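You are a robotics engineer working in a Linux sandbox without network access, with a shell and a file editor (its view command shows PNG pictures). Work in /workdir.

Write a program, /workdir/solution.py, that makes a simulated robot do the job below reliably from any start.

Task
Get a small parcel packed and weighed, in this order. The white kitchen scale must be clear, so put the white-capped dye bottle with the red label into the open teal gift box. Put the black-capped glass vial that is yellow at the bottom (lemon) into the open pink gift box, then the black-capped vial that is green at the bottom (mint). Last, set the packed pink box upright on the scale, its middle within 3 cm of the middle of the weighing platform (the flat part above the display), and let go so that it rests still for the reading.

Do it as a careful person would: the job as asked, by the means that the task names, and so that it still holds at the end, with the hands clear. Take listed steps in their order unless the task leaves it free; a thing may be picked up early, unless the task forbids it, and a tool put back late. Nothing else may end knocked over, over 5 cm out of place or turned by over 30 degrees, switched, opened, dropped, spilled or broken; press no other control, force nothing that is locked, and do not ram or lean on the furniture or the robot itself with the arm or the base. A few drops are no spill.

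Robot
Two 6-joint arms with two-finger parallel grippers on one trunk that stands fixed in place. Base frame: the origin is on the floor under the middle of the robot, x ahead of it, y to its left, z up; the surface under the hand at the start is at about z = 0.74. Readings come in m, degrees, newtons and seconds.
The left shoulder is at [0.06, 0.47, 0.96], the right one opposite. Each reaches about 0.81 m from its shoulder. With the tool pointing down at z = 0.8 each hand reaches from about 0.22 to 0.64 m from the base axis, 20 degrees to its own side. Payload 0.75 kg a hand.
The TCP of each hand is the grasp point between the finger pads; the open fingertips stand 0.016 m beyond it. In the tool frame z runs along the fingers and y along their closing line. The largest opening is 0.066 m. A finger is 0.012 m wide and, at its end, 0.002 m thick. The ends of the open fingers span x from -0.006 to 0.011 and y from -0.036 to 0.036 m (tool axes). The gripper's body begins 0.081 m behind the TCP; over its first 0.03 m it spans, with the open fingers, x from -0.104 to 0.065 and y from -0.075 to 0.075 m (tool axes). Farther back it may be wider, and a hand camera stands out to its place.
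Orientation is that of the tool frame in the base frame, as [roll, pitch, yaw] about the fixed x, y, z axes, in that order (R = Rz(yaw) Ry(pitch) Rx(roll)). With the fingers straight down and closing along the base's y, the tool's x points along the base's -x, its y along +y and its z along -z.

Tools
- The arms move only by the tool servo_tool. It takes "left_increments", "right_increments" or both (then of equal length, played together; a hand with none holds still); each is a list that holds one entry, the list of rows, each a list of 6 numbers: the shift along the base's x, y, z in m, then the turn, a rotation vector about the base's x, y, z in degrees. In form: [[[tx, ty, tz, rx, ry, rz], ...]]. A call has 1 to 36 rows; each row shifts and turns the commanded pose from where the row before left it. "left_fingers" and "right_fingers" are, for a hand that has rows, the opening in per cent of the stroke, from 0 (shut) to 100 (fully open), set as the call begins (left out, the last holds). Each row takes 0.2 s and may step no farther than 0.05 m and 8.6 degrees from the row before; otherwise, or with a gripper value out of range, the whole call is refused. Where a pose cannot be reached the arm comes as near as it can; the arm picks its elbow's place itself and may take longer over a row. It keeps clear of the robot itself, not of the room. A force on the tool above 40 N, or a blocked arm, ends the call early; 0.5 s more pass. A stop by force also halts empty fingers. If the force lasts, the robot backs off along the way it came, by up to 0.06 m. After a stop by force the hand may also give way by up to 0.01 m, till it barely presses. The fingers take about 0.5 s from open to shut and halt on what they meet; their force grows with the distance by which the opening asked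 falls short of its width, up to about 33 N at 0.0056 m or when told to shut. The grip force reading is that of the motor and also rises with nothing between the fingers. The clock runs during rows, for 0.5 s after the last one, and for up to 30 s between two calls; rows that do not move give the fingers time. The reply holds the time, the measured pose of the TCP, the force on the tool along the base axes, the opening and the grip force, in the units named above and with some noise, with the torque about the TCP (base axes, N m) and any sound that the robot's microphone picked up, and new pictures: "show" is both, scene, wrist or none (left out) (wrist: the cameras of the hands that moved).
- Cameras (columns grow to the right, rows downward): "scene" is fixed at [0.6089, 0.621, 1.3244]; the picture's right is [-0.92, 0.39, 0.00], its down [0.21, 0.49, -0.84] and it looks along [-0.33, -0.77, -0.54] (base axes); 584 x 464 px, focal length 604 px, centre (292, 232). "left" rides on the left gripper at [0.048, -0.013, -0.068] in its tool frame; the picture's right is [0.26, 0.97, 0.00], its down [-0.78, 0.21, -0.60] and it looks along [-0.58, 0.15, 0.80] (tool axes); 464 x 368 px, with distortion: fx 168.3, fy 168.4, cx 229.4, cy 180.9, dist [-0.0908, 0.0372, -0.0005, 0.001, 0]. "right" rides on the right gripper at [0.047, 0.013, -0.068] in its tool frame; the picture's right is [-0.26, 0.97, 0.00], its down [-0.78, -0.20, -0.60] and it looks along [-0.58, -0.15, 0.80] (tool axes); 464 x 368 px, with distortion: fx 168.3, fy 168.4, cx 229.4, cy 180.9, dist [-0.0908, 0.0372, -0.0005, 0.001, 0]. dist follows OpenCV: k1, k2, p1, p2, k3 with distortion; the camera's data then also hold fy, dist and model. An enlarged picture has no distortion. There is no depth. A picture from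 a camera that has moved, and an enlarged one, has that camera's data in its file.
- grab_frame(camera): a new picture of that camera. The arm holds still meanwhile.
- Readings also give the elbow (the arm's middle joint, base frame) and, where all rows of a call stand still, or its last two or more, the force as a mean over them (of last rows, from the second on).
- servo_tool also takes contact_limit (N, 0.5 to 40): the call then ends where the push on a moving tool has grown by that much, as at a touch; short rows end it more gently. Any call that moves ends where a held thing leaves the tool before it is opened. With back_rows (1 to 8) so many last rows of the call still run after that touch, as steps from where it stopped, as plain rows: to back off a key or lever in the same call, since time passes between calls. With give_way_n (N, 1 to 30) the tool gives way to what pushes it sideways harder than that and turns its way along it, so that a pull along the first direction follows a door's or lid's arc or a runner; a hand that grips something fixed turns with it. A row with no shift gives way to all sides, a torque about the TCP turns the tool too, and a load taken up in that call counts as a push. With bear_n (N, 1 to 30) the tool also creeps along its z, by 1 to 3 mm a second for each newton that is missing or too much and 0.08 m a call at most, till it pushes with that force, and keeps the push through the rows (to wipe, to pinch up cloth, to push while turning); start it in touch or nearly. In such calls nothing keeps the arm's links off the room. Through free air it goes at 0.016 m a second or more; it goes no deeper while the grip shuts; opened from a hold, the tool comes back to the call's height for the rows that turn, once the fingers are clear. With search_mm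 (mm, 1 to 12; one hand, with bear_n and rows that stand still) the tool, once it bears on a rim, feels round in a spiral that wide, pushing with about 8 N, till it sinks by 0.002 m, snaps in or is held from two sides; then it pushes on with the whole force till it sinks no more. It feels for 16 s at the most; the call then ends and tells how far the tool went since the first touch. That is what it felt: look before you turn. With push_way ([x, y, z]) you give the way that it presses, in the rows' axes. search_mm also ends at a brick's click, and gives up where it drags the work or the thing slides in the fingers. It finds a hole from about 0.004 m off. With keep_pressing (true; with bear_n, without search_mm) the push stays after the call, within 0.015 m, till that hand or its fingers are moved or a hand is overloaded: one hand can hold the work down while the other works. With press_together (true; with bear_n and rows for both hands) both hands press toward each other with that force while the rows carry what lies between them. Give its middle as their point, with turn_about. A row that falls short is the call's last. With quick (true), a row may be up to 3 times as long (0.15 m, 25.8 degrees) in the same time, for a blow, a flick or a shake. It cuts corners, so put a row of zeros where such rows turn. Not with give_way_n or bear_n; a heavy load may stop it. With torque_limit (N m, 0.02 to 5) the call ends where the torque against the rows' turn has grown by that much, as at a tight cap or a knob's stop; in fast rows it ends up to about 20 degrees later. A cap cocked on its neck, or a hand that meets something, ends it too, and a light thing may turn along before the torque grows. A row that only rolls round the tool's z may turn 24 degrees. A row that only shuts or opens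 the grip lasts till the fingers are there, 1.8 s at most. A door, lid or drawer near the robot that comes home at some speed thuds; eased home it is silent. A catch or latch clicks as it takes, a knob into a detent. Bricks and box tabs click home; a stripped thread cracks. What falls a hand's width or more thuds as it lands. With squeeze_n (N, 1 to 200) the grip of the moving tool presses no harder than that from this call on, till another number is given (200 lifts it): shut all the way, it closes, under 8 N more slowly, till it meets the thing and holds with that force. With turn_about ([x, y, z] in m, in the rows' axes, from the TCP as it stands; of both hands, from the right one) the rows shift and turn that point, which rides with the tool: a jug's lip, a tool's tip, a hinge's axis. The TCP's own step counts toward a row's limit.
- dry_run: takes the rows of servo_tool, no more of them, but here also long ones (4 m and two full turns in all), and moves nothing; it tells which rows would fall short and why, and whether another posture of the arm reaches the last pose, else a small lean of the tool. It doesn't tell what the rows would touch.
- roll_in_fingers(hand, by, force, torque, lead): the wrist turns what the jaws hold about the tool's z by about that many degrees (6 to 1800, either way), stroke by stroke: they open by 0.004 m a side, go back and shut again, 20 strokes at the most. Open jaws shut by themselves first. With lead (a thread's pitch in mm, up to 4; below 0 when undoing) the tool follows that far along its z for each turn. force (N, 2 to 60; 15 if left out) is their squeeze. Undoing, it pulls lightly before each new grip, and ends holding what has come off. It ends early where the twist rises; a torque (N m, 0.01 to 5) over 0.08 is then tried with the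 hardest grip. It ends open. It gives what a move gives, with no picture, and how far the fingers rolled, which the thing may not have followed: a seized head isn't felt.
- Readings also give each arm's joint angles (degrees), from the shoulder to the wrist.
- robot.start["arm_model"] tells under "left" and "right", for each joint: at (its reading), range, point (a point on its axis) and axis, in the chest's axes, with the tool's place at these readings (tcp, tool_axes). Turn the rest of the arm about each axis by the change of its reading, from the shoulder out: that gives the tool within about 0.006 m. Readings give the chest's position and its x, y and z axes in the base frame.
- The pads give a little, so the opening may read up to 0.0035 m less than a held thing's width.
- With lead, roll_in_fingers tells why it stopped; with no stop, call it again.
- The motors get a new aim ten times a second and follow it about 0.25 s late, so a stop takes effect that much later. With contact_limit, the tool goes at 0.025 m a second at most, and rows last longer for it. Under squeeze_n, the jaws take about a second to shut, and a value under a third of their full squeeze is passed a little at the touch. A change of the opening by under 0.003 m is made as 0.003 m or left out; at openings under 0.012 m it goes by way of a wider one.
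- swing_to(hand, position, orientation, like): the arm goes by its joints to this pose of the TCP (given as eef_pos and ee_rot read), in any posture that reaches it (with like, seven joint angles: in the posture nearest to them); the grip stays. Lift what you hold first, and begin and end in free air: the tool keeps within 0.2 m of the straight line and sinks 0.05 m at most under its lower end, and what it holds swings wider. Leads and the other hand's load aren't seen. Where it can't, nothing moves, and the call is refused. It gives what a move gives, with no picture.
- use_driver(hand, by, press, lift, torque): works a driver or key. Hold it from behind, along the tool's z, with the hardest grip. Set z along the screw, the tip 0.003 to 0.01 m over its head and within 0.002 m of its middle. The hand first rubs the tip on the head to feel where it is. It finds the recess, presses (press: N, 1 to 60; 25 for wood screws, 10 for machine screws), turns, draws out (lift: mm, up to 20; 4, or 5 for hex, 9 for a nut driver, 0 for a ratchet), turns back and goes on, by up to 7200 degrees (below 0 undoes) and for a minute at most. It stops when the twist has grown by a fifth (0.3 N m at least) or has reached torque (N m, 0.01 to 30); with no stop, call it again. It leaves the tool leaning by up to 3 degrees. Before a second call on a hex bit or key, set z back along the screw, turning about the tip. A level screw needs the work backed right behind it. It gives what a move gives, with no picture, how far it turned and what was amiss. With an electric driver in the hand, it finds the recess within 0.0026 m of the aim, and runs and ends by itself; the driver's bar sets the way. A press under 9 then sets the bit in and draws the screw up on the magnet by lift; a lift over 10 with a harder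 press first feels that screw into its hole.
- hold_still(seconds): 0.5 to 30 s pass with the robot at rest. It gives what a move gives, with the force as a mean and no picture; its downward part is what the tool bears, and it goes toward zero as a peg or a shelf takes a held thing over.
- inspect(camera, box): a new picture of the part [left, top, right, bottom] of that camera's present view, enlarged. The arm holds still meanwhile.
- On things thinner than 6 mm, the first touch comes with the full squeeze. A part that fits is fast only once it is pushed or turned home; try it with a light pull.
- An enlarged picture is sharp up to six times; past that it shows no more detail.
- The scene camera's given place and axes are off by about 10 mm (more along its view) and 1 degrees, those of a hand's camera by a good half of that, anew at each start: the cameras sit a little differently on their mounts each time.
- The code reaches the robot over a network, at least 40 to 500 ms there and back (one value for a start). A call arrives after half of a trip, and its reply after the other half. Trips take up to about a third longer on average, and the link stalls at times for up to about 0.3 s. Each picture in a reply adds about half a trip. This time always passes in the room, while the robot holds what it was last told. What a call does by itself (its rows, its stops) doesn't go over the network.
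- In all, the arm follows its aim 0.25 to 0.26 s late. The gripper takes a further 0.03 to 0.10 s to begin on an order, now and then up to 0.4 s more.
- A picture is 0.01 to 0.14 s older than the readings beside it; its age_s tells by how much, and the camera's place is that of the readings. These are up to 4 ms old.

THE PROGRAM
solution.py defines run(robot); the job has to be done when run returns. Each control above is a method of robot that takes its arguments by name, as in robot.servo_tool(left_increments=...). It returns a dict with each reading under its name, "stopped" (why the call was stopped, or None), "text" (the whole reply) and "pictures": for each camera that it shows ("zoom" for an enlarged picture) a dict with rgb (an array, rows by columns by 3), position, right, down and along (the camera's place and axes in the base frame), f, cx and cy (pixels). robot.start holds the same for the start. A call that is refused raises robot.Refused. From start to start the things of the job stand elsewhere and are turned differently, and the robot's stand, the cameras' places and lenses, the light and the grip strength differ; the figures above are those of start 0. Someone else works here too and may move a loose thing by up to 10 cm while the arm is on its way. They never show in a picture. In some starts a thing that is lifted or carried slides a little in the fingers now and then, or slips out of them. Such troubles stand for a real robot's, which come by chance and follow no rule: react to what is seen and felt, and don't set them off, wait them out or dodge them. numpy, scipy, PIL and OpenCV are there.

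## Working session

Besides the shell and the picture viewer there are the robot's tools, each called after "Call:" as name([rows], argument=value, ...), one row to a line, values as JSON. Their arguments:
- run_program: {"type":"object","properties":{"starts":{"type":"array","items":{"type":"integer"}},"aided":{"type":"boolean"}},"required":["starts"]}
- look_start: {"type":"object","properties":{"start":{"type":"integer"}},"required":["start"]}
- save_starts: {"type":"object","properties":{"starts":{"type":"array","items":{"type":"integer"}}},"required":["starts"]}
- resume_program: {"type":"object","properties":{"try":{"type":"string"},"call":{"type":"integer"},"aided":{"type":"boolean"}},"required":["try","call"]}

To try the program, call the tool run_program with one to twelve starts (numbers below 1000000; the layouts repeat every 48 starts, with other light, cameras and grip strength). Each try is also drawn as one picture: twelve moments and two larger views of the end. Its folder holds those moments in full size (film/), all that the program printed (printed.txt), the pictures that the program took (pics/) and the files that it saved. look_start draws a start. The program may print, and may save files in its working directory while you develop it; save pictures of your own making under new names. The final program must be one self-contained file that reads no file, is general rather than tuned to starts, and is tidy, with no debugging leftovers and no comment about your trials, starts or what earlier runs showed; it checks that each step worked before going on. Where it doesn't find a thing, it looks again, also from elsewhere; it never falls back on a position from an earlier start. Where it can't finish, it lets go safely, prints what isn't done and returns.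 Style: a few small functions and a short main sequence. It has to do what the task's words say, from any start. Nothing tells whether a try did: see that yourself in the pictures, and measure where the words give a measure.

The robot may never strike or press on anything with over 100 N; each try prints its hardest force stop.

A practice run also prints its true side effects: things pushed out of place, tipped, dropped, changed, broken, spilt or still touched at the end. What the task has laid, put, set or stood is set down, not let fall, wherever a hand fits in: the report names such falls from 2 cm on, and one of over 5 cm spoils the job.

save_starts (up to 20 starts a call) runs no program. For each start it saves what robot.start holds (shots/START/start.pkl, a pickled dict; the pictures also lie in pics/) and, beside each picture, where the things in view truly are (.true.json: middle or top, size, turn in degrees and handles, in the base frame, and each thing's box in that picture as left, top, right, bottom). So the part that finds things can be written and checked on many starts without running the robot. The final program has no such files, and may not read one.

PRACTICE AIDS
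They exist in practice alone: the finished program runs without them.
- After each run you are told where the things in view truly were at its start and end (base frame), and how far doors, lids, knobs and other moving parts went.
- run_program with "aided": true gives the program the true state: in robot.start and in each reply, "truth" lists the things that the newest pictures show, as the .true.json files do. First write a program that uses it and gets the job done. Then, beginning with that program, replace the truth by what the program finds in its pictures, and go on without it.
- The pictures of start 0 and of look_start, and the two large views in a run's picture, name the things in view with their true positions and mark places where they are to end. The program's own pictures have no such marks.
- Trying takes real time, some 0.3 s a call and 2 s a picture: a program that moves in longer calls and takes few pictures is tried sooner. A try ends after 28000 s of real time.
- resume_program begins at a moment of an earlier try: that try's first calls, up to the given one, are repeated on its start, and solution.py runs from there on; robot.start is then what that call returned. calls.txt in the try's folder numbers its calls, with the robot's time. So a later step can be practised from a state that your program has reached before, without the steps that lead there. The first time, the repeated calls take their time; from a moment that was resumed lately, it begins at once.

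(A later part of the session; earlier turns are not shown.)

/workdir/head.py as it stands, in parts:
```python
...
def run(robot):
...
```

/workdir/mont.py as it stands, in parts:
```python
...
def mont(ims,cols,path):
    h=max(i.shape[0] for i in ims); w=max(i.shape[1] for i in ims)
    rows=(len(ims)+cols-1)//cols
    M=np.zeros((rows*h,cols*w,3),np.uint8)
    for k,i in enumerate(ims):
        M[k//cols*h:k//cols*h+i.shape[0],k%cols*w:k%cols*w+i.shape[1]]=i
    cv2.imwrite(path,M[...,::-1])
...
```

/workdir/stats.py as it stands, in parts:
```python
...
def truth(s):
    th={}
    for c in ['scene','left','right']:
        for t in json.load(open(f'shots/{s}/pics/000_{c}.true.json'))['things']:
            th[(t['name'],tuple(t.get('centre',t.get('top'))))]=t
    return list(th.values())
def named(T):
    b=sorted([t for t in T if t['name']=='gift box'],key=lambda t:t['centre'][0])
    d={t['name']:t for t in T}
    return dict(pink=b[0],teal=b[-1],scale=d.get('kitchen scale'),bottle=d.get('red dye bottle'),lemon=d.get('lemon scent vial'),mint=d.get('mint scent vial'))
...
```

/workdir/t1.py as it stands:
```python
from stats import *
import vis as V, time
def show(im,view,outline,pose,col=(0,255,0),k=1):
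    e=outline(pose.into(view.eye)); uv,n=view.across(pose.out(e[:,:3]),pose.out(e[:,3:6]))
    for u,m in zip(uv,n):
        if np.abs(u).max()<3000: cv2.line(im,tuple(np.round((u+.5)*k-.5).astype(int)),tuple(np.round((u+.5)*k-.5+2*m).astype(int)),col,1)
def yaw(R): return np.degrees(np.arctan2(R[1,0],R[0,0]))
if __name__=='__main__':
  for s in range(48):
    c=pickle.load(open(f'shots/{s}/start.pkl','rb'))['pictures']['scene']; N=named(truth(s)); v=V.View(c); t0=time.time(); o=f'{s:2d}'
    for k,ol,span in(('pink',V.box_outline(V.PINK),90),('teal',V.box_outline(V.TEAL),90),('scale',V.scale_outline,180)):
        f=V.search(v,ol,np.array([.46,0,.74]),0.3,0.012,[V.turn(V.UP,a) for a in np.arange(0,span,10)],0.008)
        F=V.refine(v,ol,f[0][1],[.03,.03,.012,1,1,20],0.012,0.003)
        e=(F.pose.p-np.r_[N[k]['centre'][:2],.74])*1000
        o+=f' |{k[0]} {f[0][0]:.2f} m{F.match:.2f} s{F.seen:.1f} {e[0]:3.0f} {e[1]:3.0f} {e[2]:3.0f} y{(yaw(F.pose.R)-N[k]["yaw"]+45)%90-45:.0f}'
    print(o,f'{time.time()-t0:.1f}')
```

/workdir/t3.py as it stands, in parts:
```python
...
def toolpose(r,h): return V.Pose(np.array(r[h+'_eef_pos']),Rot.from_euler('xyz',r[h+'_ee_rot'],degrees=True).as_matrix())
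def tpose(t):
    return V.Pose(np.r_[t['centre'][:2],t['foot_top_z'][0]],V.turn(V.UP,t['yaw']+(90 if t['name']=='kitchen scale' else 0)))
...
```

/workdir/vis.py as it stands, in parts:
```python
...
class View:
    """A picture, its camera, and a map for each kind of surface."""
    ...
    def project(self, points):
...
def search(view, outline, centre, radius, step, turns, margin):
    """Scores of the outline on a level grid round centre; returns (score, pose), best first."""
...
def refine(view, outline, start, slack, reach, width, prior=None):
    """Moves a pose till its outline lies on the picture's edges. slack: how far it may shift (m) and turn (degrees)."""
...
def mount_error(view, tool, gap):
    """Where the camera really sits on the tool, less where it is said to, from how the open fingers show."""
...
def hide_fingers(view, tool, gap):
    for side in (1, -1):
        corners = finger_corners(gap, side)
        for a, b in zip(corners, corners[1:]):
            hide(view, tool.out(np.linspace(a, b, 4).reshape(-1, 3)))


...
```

```bash
cd /workdir; cat > t4.py <<'E'
from t3 import *
ims=[]
for run in('005_start9','005_start27'):
  L=pickle.load(open(f'runs/{run}/log.pkl','rb')); st=L[0][1]; M={}
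  for h in('left','right'): M[h],m=V.mount_error(V.View(st['pictures'][h]),toolpose(st,h),.066)
  N=named(truth(int(run.split('start')[1]))); k=0
  for i,(t,r) in enumerate(L):
    if t=='zoom':
        h,q=L[i-1]; T=toolpose(q,h); v=V.View(r['pictures']['zoom'],T.R@M[h]); V.hide_fingers(v,T,.066)
        name=['bottle','lemon','mint'][k//2]; k+=1; ol=V.bottle_outline if name=='bottle' else V.vial_outline; P=tpose(N[name])
        f=V.search(v,ol,P.p,.03,.002,[np.eye(3)],.002)[0]
        F=V.refine(v,ol,f[1],[.02,.02,.006,3,3,1],.003,.001)
        print(name,f'{f[0]:.2f} m{F.match:.2f}',((F.pose.p-P.p)*1000).round(1),F.pose.R[:2,2].round(3),(F.spread[:3]*1000).round(1))
        if k in(2,4,6):
          im=cv2.resize((255*(v.picture['rgb']/255)**.6).astype(np.uint8),None,fx=1.5,fy=1.5); show(im,v,ol,F.pose,k=1.5); ims.append(im[100:560,150:480])
T=toolpose(st,'left'); v=V.View(st['pictures']['left'],T.R@M['left']); P=tpose(N['scale'])
F=V.refine(v,V.scale_outline,P,[.02,.02,.01,4,4,4],.02,.003); print(F.match)
g=np.stack(np.meshgrid(np.arange(-120,120,.5)/1000,np.arange(-100,100,.5)/1000,[.018]),-1)[:,:,0]
im=cv2.remap(v.picture['rgb'],v.project(F.pose.out(g)).astype(np.float32),None,cv2.INTER_CUBIC)
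for x in range(0,480,20):
  for y in range(0,400,20): im[y,x]=(0,0,255)
ims.append(im[:,:330]); mont(ims,4,'v/w.png')
E
python3 t4.py
```

```text
bottle 0.22 m0.76 [  1.  -12.6   1.2] [-0.028  0.047] [0.3 0.3 0.7]
bottle 0.24 m0.76 [  0.5 -11.2   1.8] [-0.026  0.046] [0.3 0.3 0.5]
lemon 0.83 m0.87 [ -0.7 -11.    2.4] [-0.002  0.041] [0.3 0.4 0.6]
lemon 0.81 m0.70 [-0.4 -8.1  2.6] [-0.01  0.01] [0.4 0.5 0.7]
mint 0.82 m0.85 [-1.8 -6.4 -4.2] [0.04  0.029] [0.3 0.3 1.1]
mint 0.82 m0.87 [-1.4 -5.  -3.6] [0.038 0.027] [0.3 0.2 0.6]
bottle 0.24 m0.80 [ 4.  -3.9 -0.8] [-0.057 -0.001] [0.3 0.2 0.8]
bottle 0.22 m0.71 [ 1.3 -4.3 -1.6] [-0.037 -0.016] [0.3 0.2 0.6]
lemon 0.83 m0.79 [ 1.6 -5.9 -2. ] [-0.026 -0.011] [0.4 0.4 0.8]
lemon 0.83 m0.85 [-1.1 -5.9 -0.6] [-0.025 -0.027] [0.3 0.3 0.4]
mint 0.81 m0.85 [-0.6  4.3 -3.2] [ 0.024 -0.017] [0.4 0.3 1.1]
mint 0.88 m0.90 [-0.4  3.9 -1.9] [ 0.024 -0.021] [0.3 0.3 0.6]
0.953125
```

View /workdir/v/w.png

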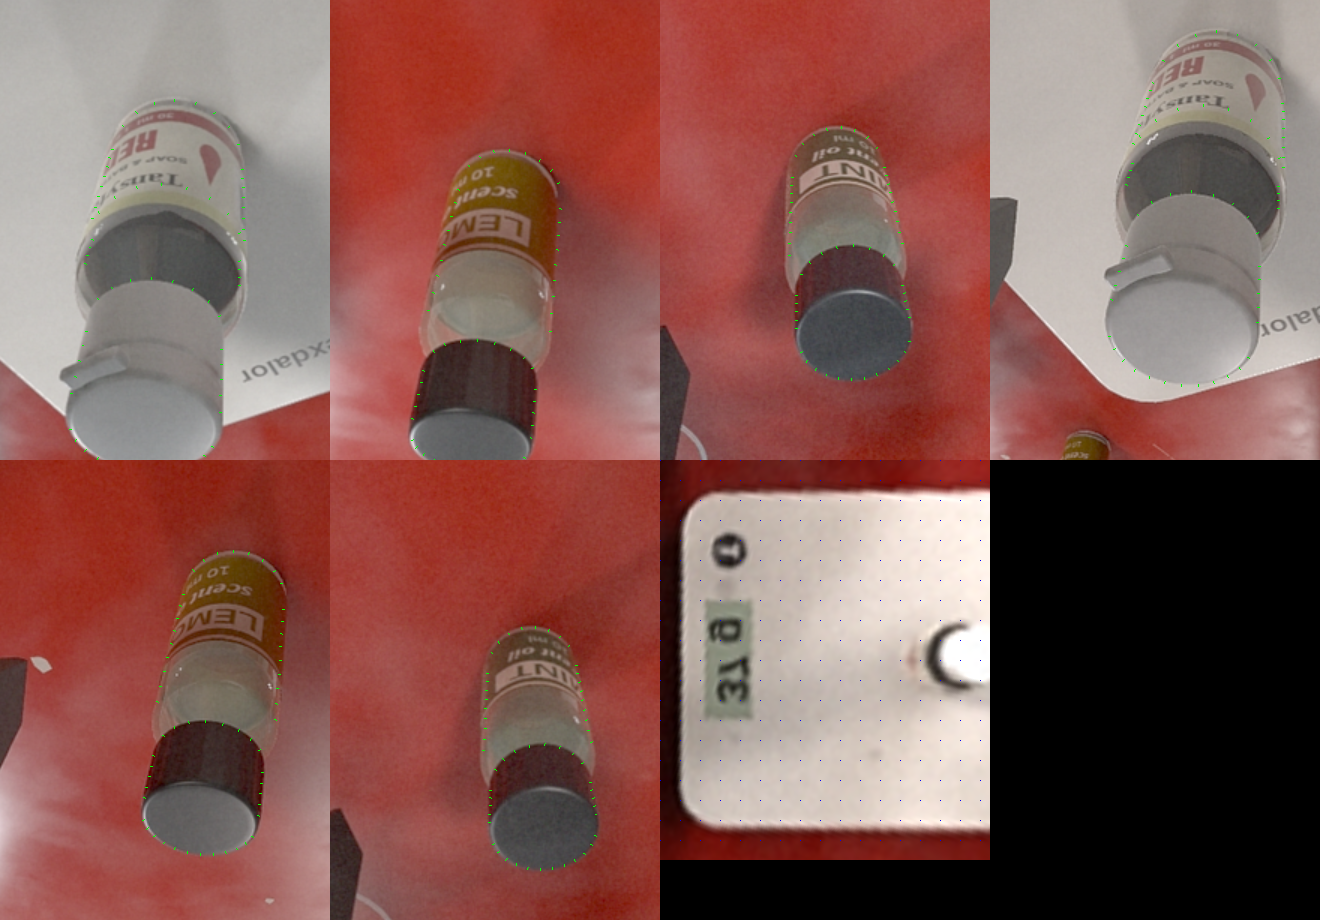

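```bash
cd /workdir && ls && cat vis.py
```

```text
head.py
maps.py
mont.py
ov.py
pics
runs
shots
solution.py
start0
stats.py
t1.py
t2.py
t3.py
t4.py
tab.py
v
vis.py
from dataclasses import dataclass, replace
import cv2
import numpy as np
from scipy.spatial.transform import Rotation

TABLE = 0.74
UP = np.array([0.0, 0.0, 1.0])
BOX_HALF, BOX_HEIGHT = 0.0655, 0.097
SCALE_HALF, SCALE_HEIGHT = np.array([0.11, 0.085]), 0.018
PINK, TEAL, PALE, WHITE, DARK, GLASS, STRIPE, ANY = range(8)


def turn(axis, degrees):
    return Rotation.from_rotvec(np.multiply(axis, degrees), degrees=True).as_matrix()


def unit(v):
    return v / (np.linalg.norm(v, axis=-1, keepdims=True) + 1e-12)


def ramp(v, zero, one):
    return np.clip((v - zero) / (one - zero), 0, 1)


@dataclass
class Pose:
    p: np.ndarray
    R: np.ndarray

    def out(self, points):
        return np.asarray(points) @ self.R.T + self.p

    def into(self, points):
        return (np.asarray(points) - self.p) @ self.R

    def __mul__(self, other):
        return Pose(self.out(other.p), self.R @ other.R)

    def inverse(self):
        return Pose(-self.p @ self.R, self.R.T)


class View:
    """A picture, its camera, and a map for each kind of surface."""

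    def __init__(self, picture, shift=0.0):
        self.picture = picture
        self.eye = picture["position"] + shift
        self.axes = np.array([picture["right"], picture["down"], picture["along"]])
        rgb = cv2.GaussianBlur(picture["rgb"].astype(np.float32), (0, 0), 0.8) + 6
        r, g, b = np.moveaxis(rgb, 2, 0)
        warm, blue, light = np.log(r / g), np.log(b / g), np.maximum(r, g)
        pink = ramp(warm, .2, .35) * ramp(warm, 1.2, .9) * ramp(blue + .08 * warm, .06, .14) * ramp(light, 30, 45)
        teal = ramp(warm, -.2, -.45) * ramp(abs(blue), .4, .25)
        grey = ramp(np.hypot(warm, blue), .5, .25)
        self.tone = np.sqrt(rgb)
        self.maps = np.stack([pink - teal, teal - pink, grey * ramp(light, 25, 45), grey * ramp(light, 60, 100),
                              -1.5 * np.log(light), -1.5 * np.log(np.maximum(r - .8 * g, 0) + 12), 2.5 * warm, 0 * r], -1)
        self.clear = np.zeros(r.shape, np.uint8)
        self.clear[2:-2, 2:-2] = 1

    def project(self, points):
        c = self.picture
        q = (np.asarray(points) - self.eye) @ self.axes.T
        x, y = np.moveaxis(np.clip(q[..., :2] / np.maximum(q[..., 2:], 1e-4), -4, 4), -1, 0)
        if "dist" in c:
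            k1, k2, p1, p2, _ = c["dist"]
            rr = x * x + y * y
            k = 1 + rr * (k1 + rr * k2)
            x, y = x * k + 2 * p1 * x * y + p2 * (rr + 2 * x * x), y * k + p1 * (rr + 2 * y * y) + 2 * p2 * x * y
        return np.stack([c["cx"] + c["f"] * x, c["cy"] + c.get("fy", c["f"]) * y], -1) - 0.5

    def pixels_per_metre(self, point):
        return self.picture["f"] / max((point - self.eye) @ self.axes[2], 0.6 * np.linalg.norm(point - self.eye))

    def index(self, uv):
        h, w = self.clear.shape
        return np.clip(uv[..., 1] + .5, 0, h - 1).astype(int), np.clip(uv[..., 0] + .5, 0, w - 1).astype(int)

    def across(self, a, b):
        """Middles of projected segments, and unit normals toward the surface that they bound."""
        a, b = self.project(a), self.project(b)
        t = unit(b - a)
        return (a + b) / 2, np.stack([t[..., 1], -t[..., 0]], -1)

    def contrast(self, uv, step, kind):
        """How much more a surface shows just inside than just outside, and whether both places can be seen."""
        inner, outer = self.index(uv + step), self.index(uv - step)
        seen = self.clear[inner] & self.clear[outer]
        return np.clip(self.maps[inner + (kind,)] - self.maps[outer + (kind,)], -1, 1) * seen, seen


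def line(a, b, kind, n=8):
    return path(np.linspace(a, b, n + 1), kind)


def path(points, kind):
    """Segments along the points; seen from the camera, the surface `kind` lies on their left."""
    return np.c_[points[:-1], points[1:], np.full(len(points) - 1, kind)]


def box_outline(colour):
    def outline(eye):
        corners = BOX_HALF * np.array([[1, -1, 0], [1, 1, 0], [-1, 1, 0], [-1, -1, 0]])
        facing = np.array([eye[0], eye[1], -eye[0], -eye[1]]) > BOX_HALF + 0.06 * (eye[2] - BOX_HEIGHT)
        top, parts = BOX_HEIGHT * UP, []
        for i in range(4):
            a, b = corners[i], corners[(i + 1) % 4]
            parts.append(line(a + top, b + top, PALE, 14))
            if facing[i]:
                parts += [line(b + top, a + top, colour, 6), line(a, b, colour, 6)]
                if not facing[i - 1]:
                    parts.append(line(a + top, a, colour, 6))
                if not facing[(i + 1) % 4]:
                    parts.append(line(b, b + top, colour, 6))
        return np.vstack(parts)
    return outline


def scale_outline(eye):
    x, y, z, c = *SCALE_HALF, SCALE_HEIGHT, 0.015
    sides = [([x, c - y, z], [x, y - c, z]), ([x - c, y, z], [c - x, y, z]),
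             ([-x, y - c, z], [-x, c - y, z]), ([c - x, -y, z], [x - c, -y, z])]
    return np.vstack([line(a, b, WHITE, 16) for a, b in sides])


def round_outline(sides, near_arcs, far_arcs):
    """The outline of a thing that is round about its z axis."""
    def outline(eye):
        toward = np.arctan2(eye[1], eye[0])
        away = max(np.hypot(eye[0], eye[1]), 1e-6)

        def ring(r, h, angles):
            angles = toward + np.asarray(angles, float)
            return np.c_[r * np.cos(angles), r * np.sin(angles), np.full(len(angles), h)]

        parts = []
        for r, low, high, kind, n in sides:
            if away > 1.5 * r:
                edge = np.arccos(r / away)
                parts += [line(ring(r, low, [edge])[0], ring(r, high, [edge])[0], kind, n),
                          line(ring(r, high, [-edge])[0], ring(r, low, [-edge])[0], kind, n)]
        for r, h, kind, above in near_arcs:
            parts.append(path(ring(r, h, np.linspace(-1.2, 1.2, 9) * (1 if above else -1)), kind))
        for r, h, kind in far_arcs:
            parts.append(path(ring(r, h, np.pi + np.linspace(-1.5, 1.5, 13)), kind))
        return np.vstack(parts)
    return outline


def search(view, outline, centre, radius, step, turns, margin):
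    """Scores of the outline on a level grid round centre; returns (score, pose), best first."""
    found, tile = [], min(0.06, radius)
    ticks = np.arange(-tile, tile + 1e-9, step)
    offsets = np.stack(np.meshgrid(ticks, ticks, [0.0]), -1).reshape(-1, 3)
    n = int(np.ceil((radius - tile) / (2 * tile) - 1e-6))
    for i, j in np.ndindex(2 * n + 1, 2 * n + 1):
        middle = centre + 2 * tile * np.array([i - n, j - n, 0])
        best = (-1, None)
        for R in turns:
            edges = outline((view.eye - middle) @ R)
            places = (middle + offsets)[:, None]
            uv, normal = view.across(places + edges[:, :3] @ R.T, places + edges[:, 3:6] @ R.T)
            width = max(margin * view.pixels_per_metre(middle), 1.5)
            contrast, seen = view.contrast(uv, normal * width, edges[:, 6].astype(int))
            score = contrast.sum(1) / (0.5 * seen.sum(1) + 0.5 * len(edges))
            k = score.argmax()
            if score[k] > best[0]:
                best = (score[k], Pose(places[k, 0], R))
        found.append(best)
    return sorted(found, key=lambda f: -f[0])


def find_edges(view, edges, pose, reach, width):
    """For each segment: the nearest fitting edge in the picture, its normal, its strength, and whether it's in view."""
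    uv, normal = view.across(pose.out(edges[:, :3]), pose.out(edges[:, 3:6]))
    offsets = np.linspace(-reach, reach, 2 * int(2 * reach) + 1)
    probe = (uv[:, None] + offsets[:, None] * normal[:, None]).astype(np.float32)
    kind = edges[:, 6:].astype(int)
    fits, seen = view.contrast(probe, normal[:, None] * width, kind)
    fits = np.where(kind == ANY, seen, fits)
    inner, outer = (cv2.remap(view.tone, (probe + s * normal[:, None]).astype(np.float32), None, cv2.INTER_LINEAR) for s in (1, -1))
    sharp = np.linalg.norm(inner - outer, axis=2)
    best = (sharp * ramp(fits, 0.1, 0.5) * (1 - 0.5 * (offsets / reach) ** 2)).argmax(1)
    rows = np.arange(len(edges))
    strength = ramp(sharp[rows, best], 0.25, 0.8) * ramp(fits[rows, best], 0.15, 0.5)
    return probe[rows, best], normal, strength, seen[:, len(offsets) // 2]


@dataclass
class Fit:
    pose: Pose
    match: float
    seen: float
    spread: np.ndarray


def refine(view, outline, start, slack, reach, width, prior=None):
    """Moves a pose till its outline lies on the picture's edges. slack: how far it may shift (m) and turn (degrees)."""
    prior = prior or start
    slack = np.asarray(slack, float)

    def moved(x):
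        return Pose(prior.p + x[:3] * slack[:3], turn(x[3:], slack[3:]) @ prior.R)

    def pixels(x, edges):
        pose = moved(x)
        return view.across(pose.out(edges[:, :3]), pose.out(edges[:, 3:6]))[0]

    x = np.r_[start.p - prior.p, Rotation.from_matrix(start.R @ prior.R.T).as_rotvec(degrees=True)] / slack
    scale = view.pixels_per_metre(start.p)
    width = max(width * scale, 2.0)
    for span in np.geomspace(max(reach * scale, 3.0), 2.5, 6):
        edges = outline(moved(x).into(view.eye))
        target, normal, strength, seen = find_edges(view, edges, moved(x), span, width)
        for _ in range(3):
            now = pixels(x, edges)
            miss = ((target - now) * normal).sum(1)
            J = np.stack([((pixels(x + 1e-3 * d, edges) - now) * normal).sum(1) / 1e-3 for d in np.eye(6)], 1)
            weight = strength / (1 + (miss / (0.35 * span)) ** 2) ** 2 / (0.6 * span) ** 2
            H = J.T @ (weight[:, None] * J) + np.eye(6)
            x = x + np.linalg.solve(H, J.T @ (weight * miss) - x)
    match = (strength * seen * ramp(abs(miss), 2.0, 1.0)).sum() / max(seen.sum(), 1)
    return Fit(moved(x), match, seen.mean(), np.sqrt(np.diag(np.linalg.inv(H))) * slack)


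FINGER = np.array([[16, -2, 8, 3], [-20, -16, 16, 18], [-32, -21, 18, 21], [-46, -28, 27, 23], [-68, -24, 20, 23]]) / 1000


def finger_corners(gap, side):
    """Corners of a finger's cross-sections in the tool frame, from the tip back."""
    return np.array([[[x, side * (gap / 2 + y), z] for x in (x0, x1) for y in (0, thick)] for z, x0, x1, thick in FINGER])


def finger_outline(gap):
    corners = np.array([[15.6, 17.6, -20], [8, 3, 16], [8, 0, 16], [-1.3, 0, 16], [-17.8, 4.4, -30]]) / 1000 + [0, gap / 2, 0]
    edges = ((0, 1, 16), (2, 3, 6), (3, 4, 16))
    return np.vstack([line(corners[a], corners[b], DARK, n) for a, b, n in edges]
                     + [line(corners[b] * [1, -1, 1], corners[a] * [1, -1, 1], DARK, n) for a, b, n in edges])


def mount_error(view, tool, gap):
    """Where the camera really sits on the tool, less where it is said to, from how the open fingers show."""
    edges = finger_outline(gap)
    ticks = np.arange(-0.015, 0.0151, 0.0015)
    shifts = np.stack(np.meshgrid(ticks, ticks, ticks), -1).reshape(-1, 1, 3)
    uv, normal = view.across(tool.out(edges[:, :3] + shifts), tool.out(edges[:, 3:6] + shifts))
    score = sum(view.contrast(uv, normal * w, edges[:, 6].astype(int))[0].sum(1) for w in (1.5, 3))
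    start = Pose(tool.out(shifts[score.argmax(), 0]), tool.R)
    fit = refine(view, lambda eye: edges, start, [.005, .005, .005, .3, .3, .3], 0.002, 0.001, prior=tool)
    return -tool.into(fit.pose.p), fit.match


def hide(view, points, grow=3):
    """Marks what lies behind the hull of these points as not to be seen."""
    hull = cv2.convexHull(np.clip(view.project(points), -2000, 2000).astype(np.int32))
    cv2.fillConvexPoly(view.clear, hull, 0)
    cv2.polylines(view.clear, [hull], True, 0, 2 * grow)


def hide_fingers(view, tool, gap):
    for side in (1, -1):
        corners = finger_corners(gap, side)
        for a, b in zip(corners, corners[1:]):
            hide(view, tool.out(np.linspace(a, b, 4).reshape(-1, 3)))


vial_outline = round_outline(
    sides=[(.0105, .002, .038, GLASS, 9), (.009, .047, .058, GLASS, 5)],
    near_arcs=[(.0105, .001, GLASS, True), (.009, .0465, DARK, True)], far_arcs=[(.0088, .059, GLASS)])
bottle_outline = round_outline(
    sides=[(.0155, .002, .034, ANY, 8), (.0145, .037, .047, DARK, 4), (.0115, .060, .077, ANY, 5)],
    near_arcs=[(.0155, .001, ANY, True), (.0155, .036, DARK, True), (.0115, .058, DARK, False)], far_arcs=[(.0112, .079, ANY)])
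```

```bash
cd /workdir && cat head.py && cat t1.py && cat t3.py && cat t4.py && cat stats.py | head -40 && cat mont.py && cat ov.py
```

```text
import numpy as np, pickle, time
from scipy.spatial.transform import Rotation as Rot
LOG=[]
def rot(e): return Rot.from_euler('xyz',e,degrees=True).as_matrix()
def tool(az,tilt):
    return Rot.from_euler('z',az,degrees=True).as_matrix()@Rot.from_euler('y',-tilt,degrees=True).as_matrix()@np.diag([-1.,1,-1])
def run(robot):
    last=[robot.start]
    cmd={h:(np.array(robot.start[h+'_eef_pos']),rot(robot.start[h+'_ee_rot'])) for h in('left','right')}
    def rec(tag,r):
        r['cmd']=dict(cmd);r['state']={k:v for k,v in (r if 't' in r else last[0]).items() if k not in('pictures','state')};LOG.append((tag,r))
        if 't' in r: last[0]=r
        return r
    def move(h,p,R,**kw):
        p0,R0=cmd[h]; d=np.array(p)-p0; rv=Rot.from_matrix(R@R0.T).as_rotvec(degrees=True)
        n=int(max(1,np.ceil(np.linalg.norm(d)/0.03),np.ceil(np.linalg.norm(rv)/8)))
        rows=[list(d/n)+list(rv/n)]*n+[[0]*6]*3
        r=robot.servo_tool(**{h+'_increments':[rows]},**kw); cmd[h]=(np.array(p),R)
        return rec(h,r)
    def szoom(p,w=0.16):
        c=robot.start['pictures']['scene']; d=np.array(p)-c['position']; z=d@c['along']; u=c['cx']+c['f']*(d@c['right'])/z; v=c['cy']+c['f']*(d@c['down'])/z; k=c['f']*w/z
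        rec('szoom',robot.inspect(camera='scene',box=[int(max(0,u-k)),int(max(0,v-k*.8)),int(min(584,u+k)),int(min(464,v+k*.8))]))
    rec('start',robot.start)
from stats import *
import vis as V, time
def show(im,view,outline,pose,col=(0,255,0),k=1):
    e=outline(pose.into(view.eye)); uv,n=view.across(pose.out(e[:,:3]),pose.out(e[:,3:6]))
    for u,m in zip(uv,n):
        if np.abs(u).max()<3000: cv2.line(im,tuple(np.round((u+.5)*k-.5).astype(int)),tuple(np.round((u+.5)*k-.5+2*m).astype(int)),col,1)
def yaw(R): return np.degrees(np.arctan2(R[1,0],R[0,0]))
if __name__=='__main__':
  for s in range(48):
    c=pickle.load(open(f'shots/{s}/start.pkl','rb'))['pictures']['scene']; N=named(truth(s)); v=V.View(c); t0=time.time(); o=f'{s:2d}'
    for k,ol,span in(('pink',V.box_outline(V.PINK),90),('teal',V.box_outline(V.TEAL),90),('scale',V.scale_outline,180)):
        f=V.search(v,ol,np.array([.46,0,.74]),0.3,0.012,[V.turn(V.UP,a) for a in np.arange(0,span,10)],0.008)
        F=V.refine(v,ol,f[0][1],[.03,.03,.012,1,1,20],0.012,0.003)
        e=(F.pose.p-np.r_[N[k]['centre'][:2],.74])*1000
        o+=f' |{k[0]} {f[0][0]:.2f} m{F.match:.2f} s{F.seen:.1f} {e[0]:3.0f} {e[1]:3.0f} {e[2]:3.0f} y{(yaw(F.pose.R)-N[k]["yaw"]+45)%90-45:.0f}'
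    print(o,f'{time.time()-t0:.1f}')
from t1 import *
import glob
def toolpose(r,h): return V.Pose(np.array(r[h+'_eef_pos']),Rot.from_euler('xyz',r[h+'_ee_rot'],degrees=True).as_matrix())
def tpose(t):
    return V.Pose(np.r_[t['centre'][:2],t['foot_top_z'][0]],V.turn(V.UP,t['yaw']+(90 if t['name']=='kitchen scale' else 0)))
OL=dict(pink=V.box_outline(V.PINK),teal=V.box_outline(V.TEAL),scale=V.scale_outline,lemon=V.vial_outline,mint=V.vial_outline)
def world(N,origin):
    def outline(eye):
        out=[]
        for k,ol in OL.items():
            if N[k] is None: continue
            P=tpose(N[k]); P.p=P.p-origin; e=ol(P.into(eye)); out.append(np.c_[P.out(e[:,:3]),P.out(e[:,3:6]),e[:,6]])
        return np.vstack(out)
    return outline
if __name__=='__main__':
 for run in sys.argv[1:]:
  L=pickle.load(open(f'runs/{run}/log.pkl','rb')); st=L[0][1]; M={}
  for h in('left','right'):
    M[h],m=V.mount_error(V.View(st['pictures'][h]),toolpose(st,h),.066)
  print(run,{h:(m*1000).round(1) for h,m in M.items()}); N0=named(truth(int(run.split('start')[1])))
  for h,r in L:
    if h not in('left','right') or h not in r['pictures']: continue
    T=toolpose(r,h); v=V.View(r['pictures'][h],T.R@M[h]); V.hide_fingers(v,T,r[h+'_finger_gap'])
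    N=dict(N0)
    for t in r['truth']:
        if t['name']=='gift box': N['pink' if t['centre'][0]<.45 else 'teal']=t
    o=T.p-[0,0,.05]; ol=world(N,o); P0=V.Pose(o,np.eye(3))
    F=V.refine(v,ol,P0,[.015]*3+[4]*3,0.0,0.0) if 0 else None
    best=None; rng=np.random.default_rng(0)
    for k in range(6):
        S=V.Pose(o+rng.normal(0,.006,3)*(k>0),V.turn(rng.normal(0,2,3)*(k>0),1))
        F=V.refine(v,ol,S,[.015]*3+[4]*3,0.012,0.001,prior=P0)
        if best is None or F.match>best.match: best=F
    F=best; W=F.pose*P0.inverse()   # true -> read
    Tt=W.inverse()*T; a=np.arctan2(T.p[1]-(.47 if h=='left' else -.47),T.p[0]-.06); A=V.turn(V.UP,np.degrees(a))
    print(h[0],T.p.round(2),np.round(r[h+'_joint angles'])[[1,3,5]],f'm{F.match:.2f} s{F.seen:.2f} d(rad,tan,z)',((Tt.p-T.p)@A*1000).round(0),'rot',(Rot.from_matrix(Tt.R@T.R.T).as_rotvec(degrees=True)@A).round(1),'sp',(F.spread[:3].max()*1000).round(1))
from t3 import *
ims=[]
for run in('005_start9','005_start27'):
  L=pickle.load(open(f'runs/{run}/log.pkl','rb')); st=L[0][1]; M={}
  for h in('left','right'): M[h],m=V.mount_error(V.View(st['pictures'][h]),toolpose(st,h),.066)
  N=named(truth(int(run.split('start')[1]))); k=0
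  for i,(t,r) in enumerate(L):
    if t=='zoom':
        h,q=L[i-1]; T=toolpose(q,h); v=V.View(r['pictures']['zoom'],T.R@M[h]); V.hide_fingers(v,T,.066)
        name=['bottle','lemon','mint'][k//2]; k+=1; ol=V.bottle_outline if name=='bottle' else V.vial_outline; P=tpose(N[name])
        f=V.search(v,ol,P.p,.03,.002,[np.eye(3)],.002)[0]
        F=V.refine(v,ol,f[1],[.02,.02,.006,3,3,1],.003,.001)
        print(name,f'{f[0]:.2f} m{F.match:.2f}',((F.pose.p-P.p)*1000).round(1),F.pose.R[:2,2].round(3),(F.spread[:3]*1000).round(1))
        if k in(2,4,6):
          im=cv2.resize((255*(v.picture['rgb']/255)**.6).astype(np.uint8),None,fx=1.5,fy=1.5); show(im,v,ol,F.pose,k=1.5); ims.append(im[100:560,150:480])
T=toolpose(st,'left'); v=V.View(st['pictures']['left'],T.R@M['left']); P=tpose(N['scale'])
F=V.refine(v,V.scale_outline,P,[.02,.02,.01,4,4,4],.02,.003); print(F.match)
g=np.stack(np.meshgrid(np.arange(-120,120,.5)/1000,np.arange(-100,100,.5)/1000,[.018]),-1)[:,:,0]
im=cv2.remap(v.picture['rgb'],v.project(F.pose.out(g)).astype(np.float32),None,cv2.INTER_CUBIC)
for x in range(0,480,20):
  for y in range(0,400,20): im[y,x]=(0,0,255)
ims.append(im[:,:330]); mont(ims,4,'v/w.png')
from ov import *
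import json
def truth(s):
    th={}
    for c in ['scene','left','right']:
        for t in json.load(open(f'shots/{s}/pics/000_{c}.true.json'))['things']:
            th[(t['name'],tuple(t.get('centre',t.get('top'))))]=t
    return list(th.values())
def named(T):
    b=sorted([t for t in T if t['name']=='gift box'],key=lambda t:t['centre'][0])
    d={t['name']:t for t in T}
    return dict(pink=b[0],teal=b[-1],scale=d.get('kitchen scale'),bottle=d.get('red dye bottle'),lemon=d.get('lemon scent vial'),mint=d.get('mint scent vial'))
if __name__=='__main__':
  S={k:[] for k in['pink','teal','scale','table','inside']}
  for s in range(48):
    c=pickle.load(open(f'shots/{s}/start.pkl','rb'))['pictures']['scene']; N=named(truth(s)); im=cv2.blur(c['rgb'],(3,3)).astype(float)
    def add(k,P):
        uv=np.round(proj(c,P)).astype(int); ok=(uv>=0).all(1)&(uv[:,0]<584)&(uv[:,1]<464)
        if ok.sum()>0: S[k].append(np.median(im[uv[ok,1],uv[ok,0]],0))
    for k in('pink','teal'):
        t=N[k]; C=np.array(t['centre'])
        for i in range(4):
            a=np.radians(t['yaw']+90*i); n=np.array([np.cos(a),np.sin(a),0]); u=np.array([-n[1],n[0],0])
            d=c['position']-C-n*.065
            if n@d/np.linalg.norm(d)>0.35: add(k,[C+n*.065+u*j+[0,0,z] for j in(-.035,-.025,.025,.035) for z in(-.01,0,.01)])
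        add('inside',[C+[x,y,.048] for x in(-.03,0,.03) for y in(-.03,0,.03)])
    C=np.array(N['scale']['centre']); add('scale',[C+[x,y,.009] for x in(-.04,0,.06) for y in(-.05,.05)])
    C=np.array(N['lemon']['centre'])
    for o in([.04,-.06],[.03,-.1],[.06,-.03]): add('table',[C+[o[0],o[1],-.028]])
  for k,v in S.items():
    v=np.array(v)+6; a=np.log(v[:,0]/v[:,1]); b=np.log(v[:,2]/v[:,1]); L=v.max(1)
    q=[0,5,25,50,75,95,100]
    print(k,len(v),'a',np.percentile(a,q).round(2),'b',np.percentile(b,q).round(2),'L',np.percentile(L,q).round(0))
  # scatter
  M=np.full((600,900,3),255,np.uint8)
  for k,col in zip(S,[(255,0,255),(0,150,150),(0,0,0),(255,0,0),(128,128,128)]):
    for v in np.array(S[k])+6: cv2.circle(M,(int(400+200*np.log(v[0]/v[1])),int(300-500*np.log(v[2]/v[1]))),2,col,-1)
  cv2.imwrite('v/w.png',M[...,::-1])
import pickle,numpy as np,cv2,sys
def mont(ims,cols,path):
    h=max(i.shape[0] for i in ims); w=max(i.shape[1] for i in ims)
    rows=(len(ims)+cols-1)//cols
    M=np.zeros((rows*h,cols*w,3),np.uint8)
    for k,i in enumerate(ims):
        M[k//cols*h:k//cols*h+i.shape[0],k%cols*w:k%cols*w+i.shape[1]]=i
    cv2.imwrite(path,M[...,::-1])
if __name__=='__main__':
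    for g in range(4):
        ims=[]
        for s in range(g*12,g*12+12):
            d=pickle.load(open(f'shots/{s}/start.pkl','rb'))
            im=d['pictures']['scene']['rgb'].copy()
            cv2.putText(im,str(s),(5,25),0,0.9,(255,255,0),2)
            ims.append(im)
        mont(ims,3,f'v/scene{g}.png')
from mont import *
from scipy.spatial.transform import Rotation as Rot
def proj(c,P):
    P=np.atleast_2d(P)-c['position']; x=P@c['right']; y=P@c['down']; z=P@c['along']
    x=x/z;y=y/z
    if 'dist' in c:
        k1,k2,p1,p2,k3=c['dist']; r=x*x+y*y; f=1+k1*r+k2*r*r+k3*r**3
        x,y=x*f+2*p1*x*y+p2*(r+2*x*x),y*f+p1*(r+2*y*y)+2*p2*x*y
    uv=np.stack([c['cx']+c['f']*x,c['cy']+c.get('fy',c['f'])*y],-1); uv[z<0.01]=np.nan
    return uv
def lines(t):
    L=[]
    if 'size' not in t or 'centre' not in t: return L
    c=np.array(t['centre']); s=np.array(t['size'])/2; a=np.radians(t['yaw']); R=np.array([[np.cos(a),-np.sin(a),0],[np.sin(a),np.cos(a),0],[0,0,1]])
    if t['name'] in('gift box','kitchen scale'):
        q=[(-1,-1),(1,-1),(1,1),(-1,1)]
        for i in range(4):
            A=np.array(q[i]);B=np.array(q[(i+1)%4])
            L.append(np.linspace(c+R@(np.r_[A,1]*s),c+R@(np.r_[B,1]*s),20))
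            if t['name']=='gift box': L.append(np.linspace(c+R@(np.r_[A,1]*s),c+R@(np.r_[A,-1]*s),20))
    elif t['name'] in('vial cap','bottle cap','red dye bottle','lemon scent vial','mint scent vial'):
        th=np.linspace(0,6.283,30)
        L.append(c+np.c_[s[0]*np.cos(th),s[0]*np.sin(th),0*th+s[2]*(1 if 'cap' in t['name'] else -1)])
    return L
def draw(c,truth,k=2):
    im=cv2.resize(c['rgb'],None,fx=k,fy=k,interpolation=cv2.INTER_CUBIC)
    for t in truth:
        for l in lines(t):
            uv=proj(c,l); uv=uv[np.isfinite(uv).all(1)&(np.abs(uv).max(1)<2000)]
            if len(uv)>1: cv2.polylines(im,[np.round(uv*k).astype(np.int32)],False,(0,255,0),1,cv2.LINE_AA)
    return im
if __name__=='__main__':
    L=pickle.load(open(sys.argv[1]+'/log.pkl','rb'))
    ims=[draw(r['pictures'][t],r['truth'],1.3) for t,r in L if t in r['pictures'] and t!='zoom']
    mont([ims[i] for i in (1,2,3,5,6,7,8,11,14)],3,'v/w.png')
```

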